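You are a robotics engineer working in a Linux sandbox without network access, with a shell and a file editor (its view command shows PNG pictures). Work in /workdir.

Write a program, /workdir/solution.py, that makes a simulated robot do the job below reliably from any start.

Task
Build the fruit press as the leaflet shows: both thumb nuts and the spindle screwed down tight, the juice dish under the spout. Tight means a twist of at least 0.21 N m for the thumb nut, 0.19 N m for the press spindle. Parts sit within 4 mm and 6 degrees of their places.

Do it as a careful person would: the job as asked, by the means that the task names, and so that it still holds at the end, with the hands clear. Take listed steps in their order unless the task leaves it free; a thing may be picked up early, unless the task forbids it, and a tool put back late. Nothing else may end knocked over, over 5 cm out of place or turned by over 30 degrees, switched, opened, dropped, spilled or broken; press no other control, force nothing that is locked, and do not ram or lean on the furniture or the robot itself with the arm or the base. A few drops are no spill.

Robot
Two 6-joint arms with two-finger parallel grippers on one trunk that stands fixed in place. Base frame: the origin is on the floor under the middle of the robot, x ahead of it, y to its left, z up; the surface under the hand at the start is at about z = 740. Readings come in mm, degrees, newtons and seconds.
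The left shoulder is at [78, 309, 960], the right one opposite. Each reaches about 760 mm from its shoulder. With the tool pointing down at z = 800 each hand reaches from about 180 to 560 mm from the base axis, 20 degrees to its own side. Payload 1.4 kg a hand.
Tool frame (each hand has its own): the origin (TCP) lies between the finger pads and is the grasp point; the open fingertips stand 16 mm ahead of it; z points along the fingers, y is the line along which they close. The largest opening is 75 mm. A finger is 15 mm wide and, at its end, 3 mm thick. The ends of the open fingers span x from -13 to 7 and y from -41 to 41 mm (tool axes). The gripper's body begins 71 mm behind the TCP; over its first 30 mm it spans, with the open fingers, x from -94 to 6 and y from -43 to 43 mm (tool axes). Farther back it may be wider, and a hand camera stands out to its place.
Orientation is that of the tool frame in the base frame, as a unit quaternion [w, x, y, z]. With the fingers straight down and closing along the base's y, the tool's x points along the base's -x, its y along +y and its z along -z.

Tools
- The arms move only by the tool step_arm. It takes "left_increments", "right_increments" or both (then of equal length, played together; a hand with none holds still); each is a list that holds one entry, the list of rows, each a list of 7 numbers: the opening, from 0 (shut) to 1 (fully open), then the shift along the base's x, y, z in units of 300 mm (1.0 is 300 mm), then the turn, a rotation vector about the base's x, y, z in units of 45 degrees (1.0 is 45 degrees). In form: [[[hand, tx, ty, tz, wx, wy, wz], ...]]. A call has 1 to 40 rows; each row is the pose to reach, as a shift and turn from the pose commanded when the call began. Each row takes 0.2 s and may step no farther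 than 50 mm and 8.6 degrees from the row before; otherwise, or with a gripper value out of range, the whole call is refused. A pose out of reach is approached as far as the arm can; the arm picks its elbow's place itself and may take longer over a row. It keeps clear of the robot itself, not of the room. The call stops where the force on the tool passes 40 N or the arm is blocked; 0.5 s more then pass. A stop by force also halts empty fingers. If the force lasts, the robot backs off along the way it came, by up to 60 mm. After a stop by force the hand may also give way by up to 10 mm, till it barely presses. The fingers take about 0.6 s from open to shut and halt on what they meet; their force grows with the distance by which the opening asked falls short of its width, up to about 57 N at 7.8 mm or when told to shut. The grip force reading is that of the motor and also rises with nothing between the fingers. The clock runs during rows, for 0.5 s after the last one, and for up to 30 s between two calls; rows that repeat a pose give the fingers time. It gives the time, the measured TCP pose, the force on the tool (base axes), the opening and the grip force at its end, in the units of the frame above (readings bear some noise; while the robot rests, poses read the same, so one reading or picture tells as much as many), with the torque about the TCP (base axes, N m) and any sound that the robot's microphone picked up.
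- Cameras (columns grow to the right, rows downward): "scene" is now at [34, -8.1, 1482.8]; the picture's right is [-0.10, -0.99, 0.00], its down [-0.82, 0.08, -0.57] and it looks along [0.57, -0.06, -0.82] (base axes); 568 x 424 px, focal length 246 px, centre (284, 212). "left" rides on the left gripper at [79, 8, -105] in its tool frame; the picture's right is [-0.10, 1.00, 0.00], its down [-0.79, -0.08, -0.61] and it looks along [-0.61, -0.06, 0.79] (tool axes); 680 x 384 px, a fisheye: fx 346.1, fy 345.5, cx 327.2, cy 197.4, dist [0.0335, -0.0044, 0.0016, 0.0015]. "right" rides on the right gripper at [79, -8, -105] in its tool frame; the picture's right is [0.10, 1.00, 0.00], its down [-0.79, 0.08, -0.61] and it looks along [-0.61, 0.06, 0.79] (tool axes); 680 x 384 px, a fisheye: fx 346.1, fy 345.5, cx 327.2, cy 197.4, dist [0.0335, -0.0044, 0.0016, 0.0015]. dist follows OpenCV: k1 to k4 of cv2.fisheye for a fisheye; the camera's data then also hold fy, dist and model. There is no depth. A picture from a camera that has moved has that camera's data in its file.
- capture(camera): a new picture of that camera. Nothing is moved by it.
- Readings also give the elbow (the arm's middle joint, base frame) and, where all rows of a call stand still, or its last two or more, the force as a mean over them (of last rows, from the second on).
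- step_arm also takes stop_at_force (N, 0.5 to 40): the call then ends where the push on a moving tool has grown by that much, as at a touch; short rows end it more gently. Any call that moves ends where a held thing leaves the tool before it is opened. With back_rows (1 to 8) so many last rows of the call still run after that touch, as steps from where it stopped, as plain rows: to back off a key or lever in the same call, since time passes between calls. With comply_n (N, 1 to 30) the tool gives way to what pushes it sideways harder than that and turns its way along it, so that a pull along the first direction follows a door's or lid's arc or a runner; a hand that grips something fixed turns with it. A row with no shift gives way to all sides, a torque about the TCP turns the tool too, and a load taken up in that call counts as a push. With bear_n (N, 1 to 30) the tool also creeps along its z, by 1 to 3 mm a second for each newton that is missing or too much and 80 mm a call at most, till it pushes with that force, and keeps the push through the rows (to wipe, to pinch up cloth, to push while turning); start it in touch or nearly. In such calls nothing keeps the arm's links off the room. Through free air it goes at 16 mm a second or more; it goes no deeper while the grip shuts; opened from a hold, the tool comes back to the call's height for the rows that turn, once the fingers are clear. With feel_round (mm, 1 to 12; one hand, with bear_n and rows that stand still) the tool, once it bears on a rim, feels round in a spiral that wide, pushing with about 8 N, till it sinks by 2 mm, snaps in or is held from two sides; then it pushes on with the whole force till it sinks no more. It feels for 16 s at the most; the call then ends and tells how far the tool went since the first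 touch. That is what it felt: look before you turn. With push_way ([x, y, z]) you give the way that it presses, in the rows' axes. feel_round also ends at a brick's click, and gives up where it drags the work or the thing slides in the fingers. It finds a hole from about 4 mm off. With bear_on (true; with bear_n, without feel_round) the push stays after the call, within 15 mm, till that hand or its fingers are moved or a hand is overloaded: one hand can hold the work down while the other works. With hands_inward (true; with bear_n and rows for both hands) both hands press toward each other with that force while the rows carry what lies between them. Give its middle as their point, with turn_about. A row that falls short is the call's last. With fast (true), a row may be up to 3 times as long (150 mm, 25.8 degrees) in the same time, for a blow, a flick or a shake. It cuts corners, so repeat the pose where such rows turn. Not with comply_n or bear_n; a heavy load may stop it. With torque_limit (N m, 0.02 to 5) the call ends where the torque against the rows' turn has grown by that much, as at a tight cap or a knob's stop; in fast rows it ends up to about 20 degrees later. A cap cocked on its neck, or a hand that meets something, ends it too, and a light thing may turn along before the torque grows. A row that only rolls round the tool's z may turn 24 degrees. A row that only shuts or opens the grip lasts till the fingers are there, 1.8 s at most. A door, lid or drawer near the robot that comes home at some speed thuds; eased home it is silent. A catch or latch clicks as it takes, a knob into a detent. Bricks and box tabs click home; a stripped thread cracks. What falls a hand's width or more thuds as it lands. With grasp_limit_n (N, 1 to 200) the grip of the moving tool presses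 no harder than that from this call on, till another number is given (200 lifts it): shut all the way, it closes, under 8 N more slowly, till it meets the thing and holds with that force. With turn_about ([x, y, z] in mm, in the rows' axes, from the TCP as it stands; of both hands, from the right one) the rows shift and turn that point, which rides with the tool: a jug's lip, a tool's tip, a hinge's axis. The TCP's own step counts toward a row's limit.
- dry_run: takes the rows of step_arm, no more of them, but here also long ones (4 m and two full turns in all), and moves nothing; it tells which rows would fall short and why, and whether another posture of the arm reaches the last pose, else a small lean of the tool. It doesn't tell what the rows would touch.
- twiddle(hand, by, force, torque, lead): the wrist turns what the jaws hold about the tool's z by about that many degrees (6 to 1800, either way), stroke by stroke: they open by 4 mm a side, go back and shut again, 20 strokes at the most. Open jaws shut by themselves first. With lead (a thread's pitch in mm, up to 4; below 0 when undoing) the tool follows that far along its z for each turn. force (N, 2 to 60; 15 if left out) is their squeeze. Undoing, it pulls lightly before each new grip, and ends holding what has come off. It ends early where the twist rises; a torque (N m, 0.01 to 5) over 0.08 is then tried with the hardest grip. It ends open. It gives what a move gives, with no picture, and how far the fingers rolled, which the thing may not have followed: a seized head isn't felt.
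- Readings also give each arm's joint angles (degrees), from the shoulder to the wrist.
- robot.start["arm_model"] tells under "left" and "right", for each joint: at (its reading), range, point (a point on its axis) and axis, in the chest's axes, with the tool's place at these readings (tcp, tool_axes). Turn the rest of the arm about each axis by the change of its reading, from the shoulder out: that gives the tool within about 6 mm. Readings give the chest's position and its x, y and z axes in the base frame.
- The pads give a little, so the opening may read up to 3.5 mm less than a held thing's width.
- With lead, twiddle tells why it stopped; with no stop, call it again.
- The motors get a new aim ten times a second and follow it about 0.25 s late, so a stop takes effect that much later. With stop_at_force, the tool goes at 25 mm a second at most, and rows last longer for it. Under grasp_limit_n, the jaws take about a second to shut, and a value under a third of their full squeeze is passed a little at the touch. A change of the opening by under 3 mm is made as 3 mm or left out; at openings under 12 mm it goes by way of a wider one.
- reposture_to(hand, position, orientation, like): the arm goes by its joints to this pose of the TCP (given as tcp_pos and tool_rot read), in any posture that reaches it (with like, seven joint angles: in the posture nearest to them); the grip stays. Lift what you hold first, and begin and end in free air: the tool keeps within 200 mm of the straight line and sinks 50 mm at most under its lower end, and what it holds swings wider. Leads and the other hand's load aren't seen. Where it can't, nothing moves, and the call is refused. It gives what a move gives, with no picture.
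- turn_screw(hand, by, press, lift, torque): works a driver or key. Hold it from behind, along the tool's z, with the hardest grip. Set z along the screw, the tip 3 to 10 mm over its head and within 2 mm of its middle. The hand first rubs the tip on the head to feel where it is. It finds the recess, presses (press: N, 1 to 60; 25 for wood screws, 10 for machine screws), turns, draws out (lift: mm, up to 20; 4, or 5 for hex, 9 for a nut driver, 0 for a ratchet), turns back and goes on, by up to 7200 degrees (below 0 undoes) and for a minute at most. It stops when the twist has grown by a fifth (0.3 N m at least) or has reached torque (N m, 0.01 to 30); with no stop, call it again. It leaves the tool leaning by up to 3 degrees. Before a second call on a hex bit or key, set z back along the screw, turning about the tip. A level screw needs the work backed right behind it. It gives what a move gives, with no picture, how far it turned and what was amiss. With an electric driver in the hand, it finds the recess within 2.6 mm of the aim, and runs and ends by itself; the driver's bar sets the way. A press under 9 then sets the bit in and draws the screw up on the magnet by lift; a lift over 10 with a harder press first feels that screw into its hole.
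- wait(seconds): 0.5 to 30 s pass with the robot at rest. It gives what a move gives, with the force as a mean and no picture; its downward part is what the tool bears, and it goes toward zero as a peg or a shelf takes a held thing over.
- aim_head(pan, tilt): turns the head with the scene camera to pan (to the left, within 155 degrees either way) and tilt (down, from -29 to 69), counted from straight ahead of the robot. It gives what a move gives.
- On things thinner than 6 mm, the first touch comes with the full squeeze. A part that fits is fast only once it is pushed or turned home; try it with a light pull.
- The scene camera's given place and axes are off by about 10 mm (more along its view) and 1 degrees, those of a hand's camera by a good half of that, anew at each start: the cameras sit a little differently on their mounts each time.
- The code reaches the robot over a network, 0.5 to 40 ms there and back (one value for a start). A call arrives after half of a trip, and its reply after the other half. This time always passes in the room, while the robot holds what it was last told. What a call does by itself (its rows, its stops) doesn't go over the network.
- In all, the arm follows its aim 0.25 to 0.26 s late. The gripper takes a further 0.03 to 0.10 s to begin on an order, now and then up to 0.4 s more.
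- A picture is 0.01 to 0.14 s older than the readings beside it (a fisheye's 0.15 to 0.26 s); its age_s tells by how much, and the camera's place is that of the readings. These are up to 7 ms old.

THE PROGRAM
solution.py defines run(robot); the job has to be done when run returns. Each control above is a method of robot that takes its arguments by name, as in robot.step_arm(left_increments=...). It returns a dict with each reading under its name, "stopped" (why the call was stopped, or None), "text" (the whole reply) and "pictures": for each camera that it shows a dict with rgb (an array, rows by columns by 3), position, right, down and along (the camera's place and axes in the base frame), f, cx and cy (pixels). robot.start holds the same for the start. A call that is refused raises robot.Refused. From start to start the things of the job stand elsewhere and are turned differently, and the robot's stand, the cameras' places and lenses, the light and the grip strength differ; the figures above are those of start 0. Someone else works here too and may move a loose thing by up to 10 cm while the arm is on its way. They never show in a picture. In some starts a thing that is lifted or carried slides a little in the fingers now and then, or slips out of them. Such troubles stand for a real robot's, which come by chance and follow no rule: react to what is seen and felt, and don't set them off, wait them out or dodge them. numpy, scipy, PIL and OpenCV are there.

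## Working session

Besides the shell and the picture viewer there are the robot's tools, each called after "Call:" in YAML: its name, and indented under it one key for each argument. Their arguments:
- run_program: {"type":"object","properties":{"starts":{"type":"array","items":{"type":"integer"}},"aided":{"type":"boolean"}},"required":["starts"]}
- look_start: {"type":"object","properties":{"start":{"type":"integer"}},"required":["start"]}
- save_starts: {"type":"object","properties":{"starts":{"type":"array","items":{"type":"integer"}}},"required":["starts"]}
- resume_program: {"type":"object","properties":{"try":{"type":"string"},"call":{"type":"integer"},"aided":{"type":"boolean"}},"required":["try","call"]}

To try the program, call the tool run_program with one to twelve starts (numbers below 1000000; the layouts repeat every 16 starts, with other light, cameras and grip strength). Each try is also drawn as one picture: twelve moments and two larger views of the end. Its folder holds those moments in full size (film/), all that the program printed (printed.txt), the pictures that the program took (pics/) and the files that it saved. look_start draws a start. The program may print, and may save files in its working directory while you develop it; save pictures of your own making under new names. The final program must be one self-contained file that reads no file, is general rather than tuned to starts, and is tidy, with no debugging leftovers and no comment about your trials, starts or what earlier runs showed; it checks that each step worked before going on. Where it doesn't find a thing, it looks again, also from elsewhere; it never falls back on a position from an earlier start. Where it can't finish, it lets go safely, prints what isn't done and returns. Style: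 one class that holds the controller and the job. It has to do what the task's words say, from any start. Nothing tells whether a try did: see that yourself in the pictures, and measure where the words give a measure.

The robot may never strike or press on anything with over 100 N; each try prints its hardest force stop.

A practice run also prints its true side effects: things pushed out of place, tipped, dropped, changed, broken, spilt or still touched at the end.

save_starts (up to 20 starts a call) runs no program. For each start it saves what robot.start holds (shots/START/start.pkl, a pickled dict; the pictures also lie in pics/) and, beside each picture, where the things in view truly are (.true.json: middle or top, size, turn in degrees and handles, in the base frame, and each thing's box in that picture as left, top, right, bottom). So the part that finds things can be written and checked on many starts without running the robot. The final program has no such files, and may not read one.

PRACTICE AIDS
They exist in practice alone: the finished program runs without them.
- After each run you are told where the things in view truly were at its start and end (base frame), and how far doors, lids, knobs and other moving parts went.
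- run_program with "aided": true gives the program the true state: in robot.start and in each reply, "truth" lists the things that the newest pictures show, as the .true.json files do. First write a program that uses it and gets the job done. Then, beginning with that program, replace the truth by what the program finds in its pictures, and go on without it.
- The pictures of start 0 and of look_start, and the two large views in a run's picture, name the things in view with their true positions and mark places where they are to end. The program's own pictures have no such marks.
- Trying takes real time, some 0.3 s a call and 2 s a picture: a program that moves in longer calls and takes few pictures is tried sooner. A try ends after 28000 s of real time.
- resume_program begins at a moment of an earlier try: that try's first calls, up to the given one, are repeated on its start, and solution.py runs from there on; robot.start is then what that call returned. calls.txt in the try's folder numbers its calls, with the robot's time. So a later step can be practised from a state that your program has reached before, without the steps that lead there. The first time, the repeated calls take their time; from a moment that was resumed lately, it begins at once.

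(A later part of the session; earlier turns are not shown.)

```bash
cd /workdir && ls && wc -l src/*
```

```text
dev
pics
runs
shots
solution.py
src
src_bak1
start0
tools
view
   95 src/a_geom.py
   99 src/b_arm.py
  423 src/c_vision.py
  189 src/d_parts.py
  331 src/e_robot.py
  166 src/f_find.py
  262 src/f_hands.py
   72 src/g_screws.py
   80 src/h_job.py
    2 src/z_run.py
 1719 total
```

```bash
cd /workdir && cat src/a_geom.py src/b_arm.py src/d_parts.py
```

```text
import itertools
import time
from types import SimpleNamespace

import cv2
import numpy as np
from scipy.spatial import ConvexHull
from scipy.spatial.distance import cdist
from scipy.spatial.transform import Rotation

# ---------------------------------------------------------------------------
# Poses: 4 x 4 matrices, lengths in mm, angles in degrees
# ---------------------------------------------------------------------------
UP = np.array([0.0, 0.0, 1.0])
LEVEL = np.eye(4)


def unit(v):
    v = np.asarray(v, float)
    return v / (np.linalg.norm(v, axis=-1, keepdims=True) + 1e-12)


def pose(point=(0, 0, 0), axes=None):
    result = np.eye(4)
    result[:3, 3] = point
    if axes is not None:
        result[:3, :3] = axes
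    return result


def shift(x=0.0, y=0.0, z=0.0):
    return pose((x, y, z))


def spin(axis, degrees):
    """A turn about the x (0), y (1) or z (2) axis."""
    c, s = np.cos(np.radians(degrees)), np.sin(np.radians(degrees))
    i, j = (axis + 1) % 3, (axis + 2) % 3
    result = np.eye(4)
    result[i, i], result[i, j], result[j, i], result[j, j] = c, -s, s, c
    return result


def inverse(t):
    return pose(-t[:3, :3].T @ t[:3, 3], t[:3, :3].T)


def apply(t, points):
    return np.asarray(points, float) @ t[:3, :3].T + t[:3, 3]


def nudge(t, step):
    """Shift t by step[:3] and turn it about its own origin by step[3:] (base axes)."""
    turn = cv2.Rodrigues(np.radians(np.asarray(step[3:], float)))[0]
    return pose(t[:3, 3] + step[:3], turn @ t[:3, :3])


def offset(a, b):
    """The step with which nudge takes a to b."""
    turn = Rotation.from_matrix(b[:3, :3] @ a[:3, :3].T).as_rotvec(degrees=True)
    return np.concatenate([b[:3, 3] - a[:3, 3], turn])


def lever(arm):
    """Turns a step about one point into the same motion about a point arm away."""
    result = np.eye(6)
    result[:3, 3:] = np.radians(np.cross(np.eye(3), arm)).T
    return result


def wrap(degrees):
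    return (degrees + 180.0) % 360.0 - 180.0


def bearing(v):
    return float(np.degrees(np.arctan2(v[1], v[0])))


def flat(degrees):
    return np.array([np.cos(np.radians(degrees)), np.sin(np.radians(degrees)), 0.0])


def lean(t):
    """The angle between a pose's z axis and the vertical."""
    return float(np.degrees(np.arccos(np.clip(t[2, 2], -1, 1))))


def tool(point, heading, tilt):
    """Fingers closing level, leaning by tilt from straight down towards heading."""
    return pose(point) @ spin(2, heading) @ spin(1, 180 - tilt)


def pinch(point, heading, tilt):
    """As tool, but with the middle of the pads' last centimetre at point."""
    return tool(point, heading, tilt) @ shift(z=-8)
# ---------------------------------------------------------------------------
# The arms: kinematics, and their bulk as balls (x, y, z, radius)
# ---------------------------------------------------------------------------
JOINT_LOW = np.array([-148.0, -88.0, 2.0, -88.0, 2.0, -118.0])
JOINT_HIGH = np.array([173.0, 118.0, 155.0, 88.0, 178.0, 118.0])
JOINT_PLAY = np.array([0.13, 0.0, 0.0, 0.0, 0.06, 0.06])
JOINT_GIVE = np.array([0.716, 0.716, 0.716, 5.7, 5.7, 5.7])  # degrees per N m
FLANGE = shift(166.3, 0, -44) @ spin(1, 90)
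WIDEST = 75.0


def links(side, q):
    """The poses of the forearm, of the wrist and of the tool; side is 1 for the left arm."""
    upper = shift(60, 300 * side, 960) @ spin(2, -side * q[0]) @ shift(20) @ spin(1, q[1])
    fore = upper @ shift(z=264) @ spin(1, q[2] - 90)
    wrist = fore @ shift(245, 0, 60) @ spin(1, q[3])
    hand = wrist @ shift(74) @ spin(2, side * (q[4] - 90)) @ spin(0, -side * q[5])
    return fore, wrist, hand @ FLANGE


def forward(side, q):
    return links(side, q)[2]


def joints_for(side, t):
    """The joint angles that put the tool at t, or None where the arm is too short."""
    wrist = apply(t, (-44, 0, -166.3)) - (60, 300 * side, 960)
    swing = bearing(wrist)
    axes = (spin(2, -swing) @ t)[:3, :3]
    yaw, pitch = np.arcsin(np.clip(axes[1, 2], -1, 1)), np.arctan2(-axes[2, 2], axes[0, 2])
    x = np.hypot(wrist[0], wrist[1]) - 20 - 74 * np.cos(pitch)
    z = wrist[2] + 74 * np.sin(pitch)
    bend = (264 ** 2 + x * x + z * z - 245 ** 2 - 60 ** 2) / (2 * 264 * np.hypot(x, z))
    if abs(bend) > 1:
        return None
    upper = np.arctan2(x, z) - np.arccos(bend)
    fore = np.arctan2(60, 245) - np.arctan2(z - 264 * np.cos(upper), x - 264 * np.sin(upper))
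    upper, fore, pitch, yaw = np.degrees([upper, fore, pitch, yaw])
    across = axes[:, 1] @ (spin(1, pitch) @ spin(2, yaw))[:3, :3]
    return np.array([-side * swing, upper, 90 + fore - upper, pitch - fore, 90 + side * yaw,
                     -side * bearing(across[1:])])


def sag(q):
    """How far the hand's weight bends the wrist joints away from their readings."""
    pitch, yaw = np.radians([q[1] + q[2] + q[3] - 90, q[4] - 90])
    return np.array([0, 0, 0, 0.6 * np.cos(pitch), -0.58 * np.sin(pitch) * np.sin(yaw), 0])


def droop(side, q, point, force):
    """How far a force (in base axes) at a point of the tool pushes the soft joints off their command."""
    here = apply(forward(side, q), point)
    rates = np.array([apply(forward(side, q + 0.01 * e), point) - here for e in np.eye(6)]) / np.radians(0.01)
    return JOINT_GIVE * (rates @ force) / 1000


def slack(q):
    """How many degrees a posture is from the nearest limit or from a stretched elbow."""
    if q is None:
        return -np.inf
    return min((q - JOINT_LOW).min(), (JOINT_HIGH - q).min(), (q[2] - 18) / 2)


def resting(side):
    return tool((330, 370 * side, 1030), 0, 20)


def string(a, b, count):
    return np.linspace(a, b, count)


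FINGER_BALLS = np.vstack([
    string((7 - r, r, z, r), (back + r, r, z, r), count)
    for z, r, back, count in ((14, 2.0, -6, 3), (9, 2.4, -11, 4), (3, 2.9, -17, 4), (-4, 3.5, -23, 5),
                              (-12, 4.5, -31, 5), (-22, 6.5, -41, 5), (-34, 9, -53, 5),
                              (-48, 12, -72, 5), (-62, 13, -92, 5))])
CAMERA_CUBE = apply(shift(87.5, 8.5, -120.5) @ spin(1, -37.5), list(itertools.product((-5.5, 5.5), repeat=3)))
BODY_BALLS = np.vstack([string((x, -33, -76, 13), (x, 33, -76, 13), 4) for x in (-85, -65, -44, -23, -3)]
                       + [string((-44, 0, -108, 32), (-44, 0, -176, 34), 4), [(-84, 0, -98, 20)],
                          string((-8, 1, -124, 7), (72, 7.5, -121, 7), 9), np.insert(CAMERA_CUBE, 3, 7.5, axis=1)])
WRIST_BALLS = np.array([(0, 0, 0, 45), (40, 0, 10, 42), (74, 0, 68, 42)])
FOREARM_BALLS = string((0, 0, 20, 50), (205, 0, 60, 40), 5)


def moved_balls(balls, t):
    return np.column_stack([apply(t, balls[:, :3]), balls[:, 3]])


def arm_balls(side, q, opening):
    """The balls of the gripper, then those of the wrist and the forearm, then the upper arm's."""
    fore, wrist, hand = links(side, q)
    finger = FINGER_BALLS + (0, opening / 2, 0, 0)
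    gripper = np.vstack([finger, finger * (1, -1, 1, 1), BODY_BALLS * (1, side, 1, 1)])
    return (moved_balls(gripper, hand), np.vstack([moved_balls(WRIST_BALLS, wrist), moved_balls(FOREARM_BALLS, fore)]),
            string((65, 300 * side, 940, 60), (*fore[:3, 3], 50), 6))


def apart(a, b):
    return (cdist(a[:, :3], b[:, :3]) - a[:, 3:] - b[:, 3]).min()
# ---------------------------------------------------------------------------
# The things. The press has its origin in the middle of the slotted block's top, with x
# pointing away from the spout. The spindle has it in the middle of its knob, every other
# part in the middle of its underside.
# ---------------------------------------------------------------------------
BLOCK_HEIGHT = 813.0
TABLE, BOARD = -73.0, -57.8
POST_Y, SHOULDER, BEAM_TOP, STUD_TOP, CAP_TOP = 105.0, 91.8, 107.8, 119.7, 89.0
SLOT_RADIUS, SLOT_DEPTH = 50.0, 13.5
TIGHT = 0.26  # N m
TRAY_FLOOR, POCKET_DEPTH = 5.0, 17.0
SPINDLE_LENGTH = 73.0


def finger_shape(opening):
    edges, face = [], unit((0.5, 0, -1))
    for side in (-1, 1):
        for a, b, inward, gap in (((-55, 2.8, -40), (-14.3, 0.1, 5), (0, 1, 0), 3),
                                  ((6.9, 3.0, 15.8), (6.9, 7.8, -11.2), (0, -1, 0), 2.3),
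                                  ((6.9, 7.8, -11.2), (7, 21.6, -45), (0, -1, 0), 3),
                                  ((6.9, 0.1, 15.8), (6.9, 2.2, 15.8), (0, 0, -1), 0.7)):
            a, b = (np.add([a, b], (0, opening / 2, 0)) * (1, side, 1))
            edges.append(line(a, b, np.multiply(inward, (1, side, 1)), face, face, DARK, 1, gap))
    return shape(edges)


def board_shape():
    board = rectangle(-144.55, 72.97, -123.6, 123.6)
    return join(prism(board, TABLE, BOARD, None),
                shape([line(a, b, inward, -inward, UP, WOOD, 0, 15) for a, b, inward in outline_of(board, BOARD)]))


def frame_shape():
    slot = [line((59.25, -16, 0), (59.25, 16, 0), (-1, 0, 0), UP, UP, BRIGHT, 1, 6.4)]
    for a, b, inward in outline_of(rectangle(45.31, 54.65, -11.49, 11.49), 0):
        slot += [line(a - 0.77 * UP, b - 0.77 * UP, inward, inward + UP, UP, DARK, 1, 5.5),
                 line(a - 0.77 * inward, b - 0.77 * inward, inward, -inward - UP, UP, DARK, 1, 5.5)]
    gutter = circle(-5.5 * UP, 67.9, DARK, 60)
    gutter.edges = gutter.edges[np.r_[0:28, 32:60]]
    parts = [placed(shape(slot), spin(2, 36 * k)) for k in range(10)]
    parts += [gutter, cylinder(71.44, -18.36, -5.5, GREEN, sides=48, gap=20),
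              prism(polygon(62.3, 10), -5.5, -0.8, None), cylinder(50.3, BOARD, -18.36, GREEN, gap=7),
              box(-10.7, 10.7, -117, 117, BOARD, -45, GREEN, gap=6.3),
              box(-87.36, -65, -8.6, 8.6, -19.4, -9.56, GREEN, gap=9)]
    for y in (-POST_Y, POST_Y):
        parts += [cylinder(6.8, -45, SHOULDER, ANY, (0, y), sides=16, gap=8),
                  cylinder(3.5, SHOULDER, STUD_TOP, ANY, (0, y), sides=12)]
    return join(*parts)


def stave_shape(sunk=0):
    return box(-4.3, 4.3, -11.15, 11.15, sunk, 84.6, ORANGE, gap=3.5, creases=True)


def tray_shape():
    edges, walls = [], []
    for a, b, inward in outline_of(rectangle(-153, 153, -139, 139), 11):
        c, d = a + 18 * unit(b - a), b - 18 * unit(b - a)
        edges += [line(c, d, inward, -inward, UP, GREY, 0, 14),
                  line(c + 3 * inward, d + 3 * inward, -inward, UP, UP, BRIGHT, 1, 14)]
        walls.append(solid([p + w * inward - h * UP for p in (a, b) for w in (0, 3.5) for h in (0, 11)]))
    return join(shape(edges, walls), box(-153, 153, -139, 139, 0, TRAY_FLOOR - 0.1, None))


def leaflet_shape():
    face = (-1, 0, 0)
    edges = [line((0, y, 4), (0, y, 160), (0, -y, 0), face, face, GREY, 1, 8) for y in (-210, 210)]
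    edges.append(line((0, -210, 4), (0, 210, 4), UP, face, face, GREY, 1, 10))
    return placed(join(shape(edges), box(-1, 40, -212, 212, 3, 305, None)), spin(1, 30))


def hoop_shape():
    sector = [r * flat(turn)[:2] for r, turn in ((48.5, -10), (63.4, -10), (63.4, 10), (48.5, 10))]
    return join(circle(15 * UP, 60.7, GREY, 48), circle(15 * UP, 48.9, GREY, 48, inside=False),
                *(placed(prism(sector, 0, 14, None), spin(2, turn)) for turn in range(0, 360, 20)))


def plate_shape():
    return join(circle(10 * UP, 43.2, ORANGE, 48), cylinder(43.5, 0, 9.5, None),
                cylinder(14.4, 10, 86, ANY, sides=16, gap=6), circle(89 * UP, 14.3, GREY, 24),
                cylinder(14.3, 86, 88.5, None, sides=16))


def beam_shape():
    parts = [box(-10.1, 10.1, -POST_Y, POST_Y, 0.5, 15.5, GREEN, gap=6)]
    for y, boss, hole in ((-POST_Y, 13.9, 4.25), (0, 17.9, 6.3), (POST_Y, 13.9, 4.25)):
        parts += [cylinder(boss, 0.5, 15.5, GREEN, (0, y), sides=16, gap=7), circle((0, y, 15.6), hole, DARK, 14)]
    return join(*parts)


def spindle_shape():
    lobes = np.array([26.7 * flat(turn + aside)[:2] for turn in range(0, 360, 60) for aside in (-3.5, 3.5)])
    return join(prism(lobes, -12, -6, DARK, taper=0.26), prism(lobes, -6, 8, DARK, gap=4),
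                prism(0.85 * lobes, 8, 12, DARK, taper=1 / 0.85),
                cylinder(4.9, -SPINDLE_LENGTH, -12, ANY, sides=12, gap=3.5))


def pinches(width, points, tilts, heading=0):
    """Grips as tool poses in a part's frame, each with the width that the fingers meet."""
    return [(pinch(apply(spin(2, heading), point), heading, tilt), width) for point in points for tilt in tilts]


def lie(t, level, span=1, guesses=1):
    """A way of lying on the floor, with the height of its most telling cut.

    span is the range of turns in which that cut differs; guesses says how many more turns are to be tried.
    """
    return SimpleNamespace(pose=t, level=level, span=span, guesses=guesses)


def kind(name, model, tint=None, lies=(), grips=(), turns=(LEVEL,), spare=20, squeeze=35, weight=0.0, thread=None):
    """turns leave the part looking the same; spare is how much wider than it the fingers open."""
    seatings = ROUND if thread else [turn for turn in turns if turn[2, 2] > 0]
    return SimpleNamespace(name=name, shape=model, tint=tint, lies=lies, grips=grips, turns=turns, seatings=seatings,
                           spare=spare, squeeze=squeeze, weight=weight, thread=thread)


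FARTHER = (0, 50, 110, 190, 280)
CALIBRATION = ((0, 45, 300), (-35, 35, 260), (35, 60, 240), (0, 65, 230), (25, 35, 260))
SURVEY = ((-190, 110, 360, 10, 25), (-190, 330, 380, 0, 25), (10, 320, 400, 0, 45), (-90, 480, 380, 30, 35))
ROUND = [spin(2, turn) for turn in range(0, 360, 12)]
HALVES = [LEVEL, spin(2, 180)]
WARM, COOL = (1, 0, -1), (-1, 0, 1)
POCKETS = [shift(x, y, TRAY_FLOOR) for x in (53, 118) for y in range(-100, 101, 50)]
STANDING = stave_shape(POCKET_DEPTH)
FRAME = frame_shape()
PRESS = join(FRAME, board_shape())
SURROUNDINGS = join(box(0, 1200, -900, 900, -200, TABLE, None), box(-300, 165, -700, 700, -200, 85, None))
UNSEEN = join(box(-400, 400, -900, 900, -73, 32, None), box(135, 350, -270, 270, -73, 240, None))
LEAFLET = kind("leaflet", leaflet_shape())
TRAY = kind("tray", tray_shape(), COOL, [lie(LEVEL, 3, 180)])
RACK = kind("tray of staves", join(TRAY.shape, *(placed(box(-8, 8, -15, 15, 0, POCKET_DEPTH - 1, None), pocket)
                                                 for pocket in POCKETS)))
CADDY = kind("tray of parts", join(TRAY.shape, cylinder(12, 0, 27, None, (105, -85), sides=8)))
STAVE = kind("stave", stave_shape(), WARM,
             [lie(shift(z=4.3) @ spin(1, 90) @ shift(z=-42.3), 7, 180), lie(LEVEL, 50, 180),
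              lie(shift(z=11.2) @ spin(0, 90) @ shift(z=-42.3), 14, 180)],
             pinches(23, [(0, 0, 82), (0, 0, 85), (-3, 0, 85)], range(0, 91, 10))
             + pinches(9, [(0, 0, 82), (0, 0, 85)], range(-20, 91, 10), 90),
             HALVES + [shift(z=85) @ spin(0, 180) @ half for half in HALVES], spare=14)
HOOP = kind("hoop", hoop_shape(), COOL, [lie(LEVEL, 12)],
            pinches(13.5, [(0, 55.7, 15.5), (0, -55.7, 15.5)], range(0, 51, 10)), ROUND, weight=2.0)
PLATE = kind("pressing plate", plate_shape(), WARM, [lie(LEVEL, 8)],
             pinches(29, [(0, 0, 83)], range(10, 71, 10)), ROUND, weight=1.3)
BEAM = kind("cross beam", beam_shape(), (-1, 1, 0), [lie(LEVEL, 12, 180)],
            [grip for heading in range(70, 111, 10) for grip in pinches(36, [(0, 0, 13)], range(0, 51, 10), heading)],
            HALVES, squeeze=200, weight=6.4)
NUT = kind("thumb nut", join(cylinder(14.9, 5.7, 18, YELLOW, gap=4), circle(18 * UP, 4.05, DARK, 12),
                             cylinder(8, 0, 5.7, None)), (0, 1, -1), [lie(LEVEL, 14)],
           pinches(30, [(0, 0, 14.5)], range(0, 56, 5)), ROUND, spare=16, weight=0.6,
           thread=SimpleNamespace(pitch=1.25, rest=7.5, height=14.5, width=30, opening=47, squeeze=48))
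SPINDLE = kind("spindle", spindle_shape(), (-0.6, -0.3, 0.4),
               [lie(shift(z=26.5) @ spin(1, 90), 28, 180, 14)],
               [(turn @ pinch((-18, 0, 0), 0, 90) @ spin(2, roll), 24) for turn in ROUND[:5] for roll in (-90, 90)],
               ROUND[::5], squeeze=200, weight=1.0,
               thread=SimpleNamespace(pitch=4.0, rest=14.7, height=5, width=54, opening=71, squeeze=20))
DISH = kind("juice dish", join(cylinder(27.9, 1, 32.5, BRIGHT, taper=0.9, gap=7),
                               circle(32.5 * UP, 24.5, BRIGHT, inside=False)), (-0.9, 0, 1.1), [lie(LEVEL, 25)],
            pinches(55, [(0, 0, 25)], range(0, 71, 5)), ROUND, squeeze=20)
PARTS = [STAVE] * 10 + [BEAM, NUT, NUT, HOOP, PLATE, SPINDLE, DISH]


def berth(sort, seat, rim, marks, path):
    """Where a part belongs in the press's frame.

    It meets what receives it when it is rim over its seat; marks are its points to watch then.
    The path holds the ways from the seat by which the hand brings it; at the last it is let go.
    """
    return SimpleNamespace(kind=sort, seat=seat, rim=rim, marks=marks, path=np.array(path, float))


def slot_berth(turn):
    return berth(STAVE, spin(2, turn) @ shift(SLOT_RADIUS, 0, -SLOT_DEPTH), SLOT_DEPTH, np.outer((0, 15, 40), UP),
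                 np.outer((22, 7), UP))


FIRST_STAVES = [slot_berth(turn) for turn in (72, 108, 252, 288)]
OTHER_STAVES = [slot_berth(turn) for turn in (0, 36, 144, 180, 216, 324)]
LATER_PARTS = [
    berth(HOOP, shift(z=59.5), 12, [63 * flat(turn) + 15 * UP for turn in range(0, 360, 45)], np.outer((22, 7), UP)),
    berth(PLATE, LEVEL, 74, [40 * UP] + [44 * flat(turn) + 10 * UP for turn in range(0, 360, 90)],
          np.outer((83, 40, 0), UP)),
    berth(BEAM, shift(z=SHOULDER), 28, [(0, y, z) for y in (-POST_Y, POST_Y) for z in (-4, 17)], np.outer((36, 0), UP)),
    *(berth(NUT, shift(0, y, BEAM_TOP), STUD_TOP - BEAM_TOP, np.outer((0, 10, -8, -25), UP), np.outer((20, 7.5), UP))
      for y in (-POST_Y, POST_Y)),
    berth(SPINDLE, shift(z=CAP_TOP + SPINDLE_LENGTH), BEAM_TOP - CAP_TOP, np.outer((-20, -60, -73, -82), UP),
          np.outer((27, 14.7), UP)),
    berth(DISH, shift(-107, 0, BOARD), 0, [28 * flat(turn) + 32 * UP for turn in range(0, 360, 90)],
          [(-18, 0, 25), (-18, 0, 3), (0, 0, 2)])]
```

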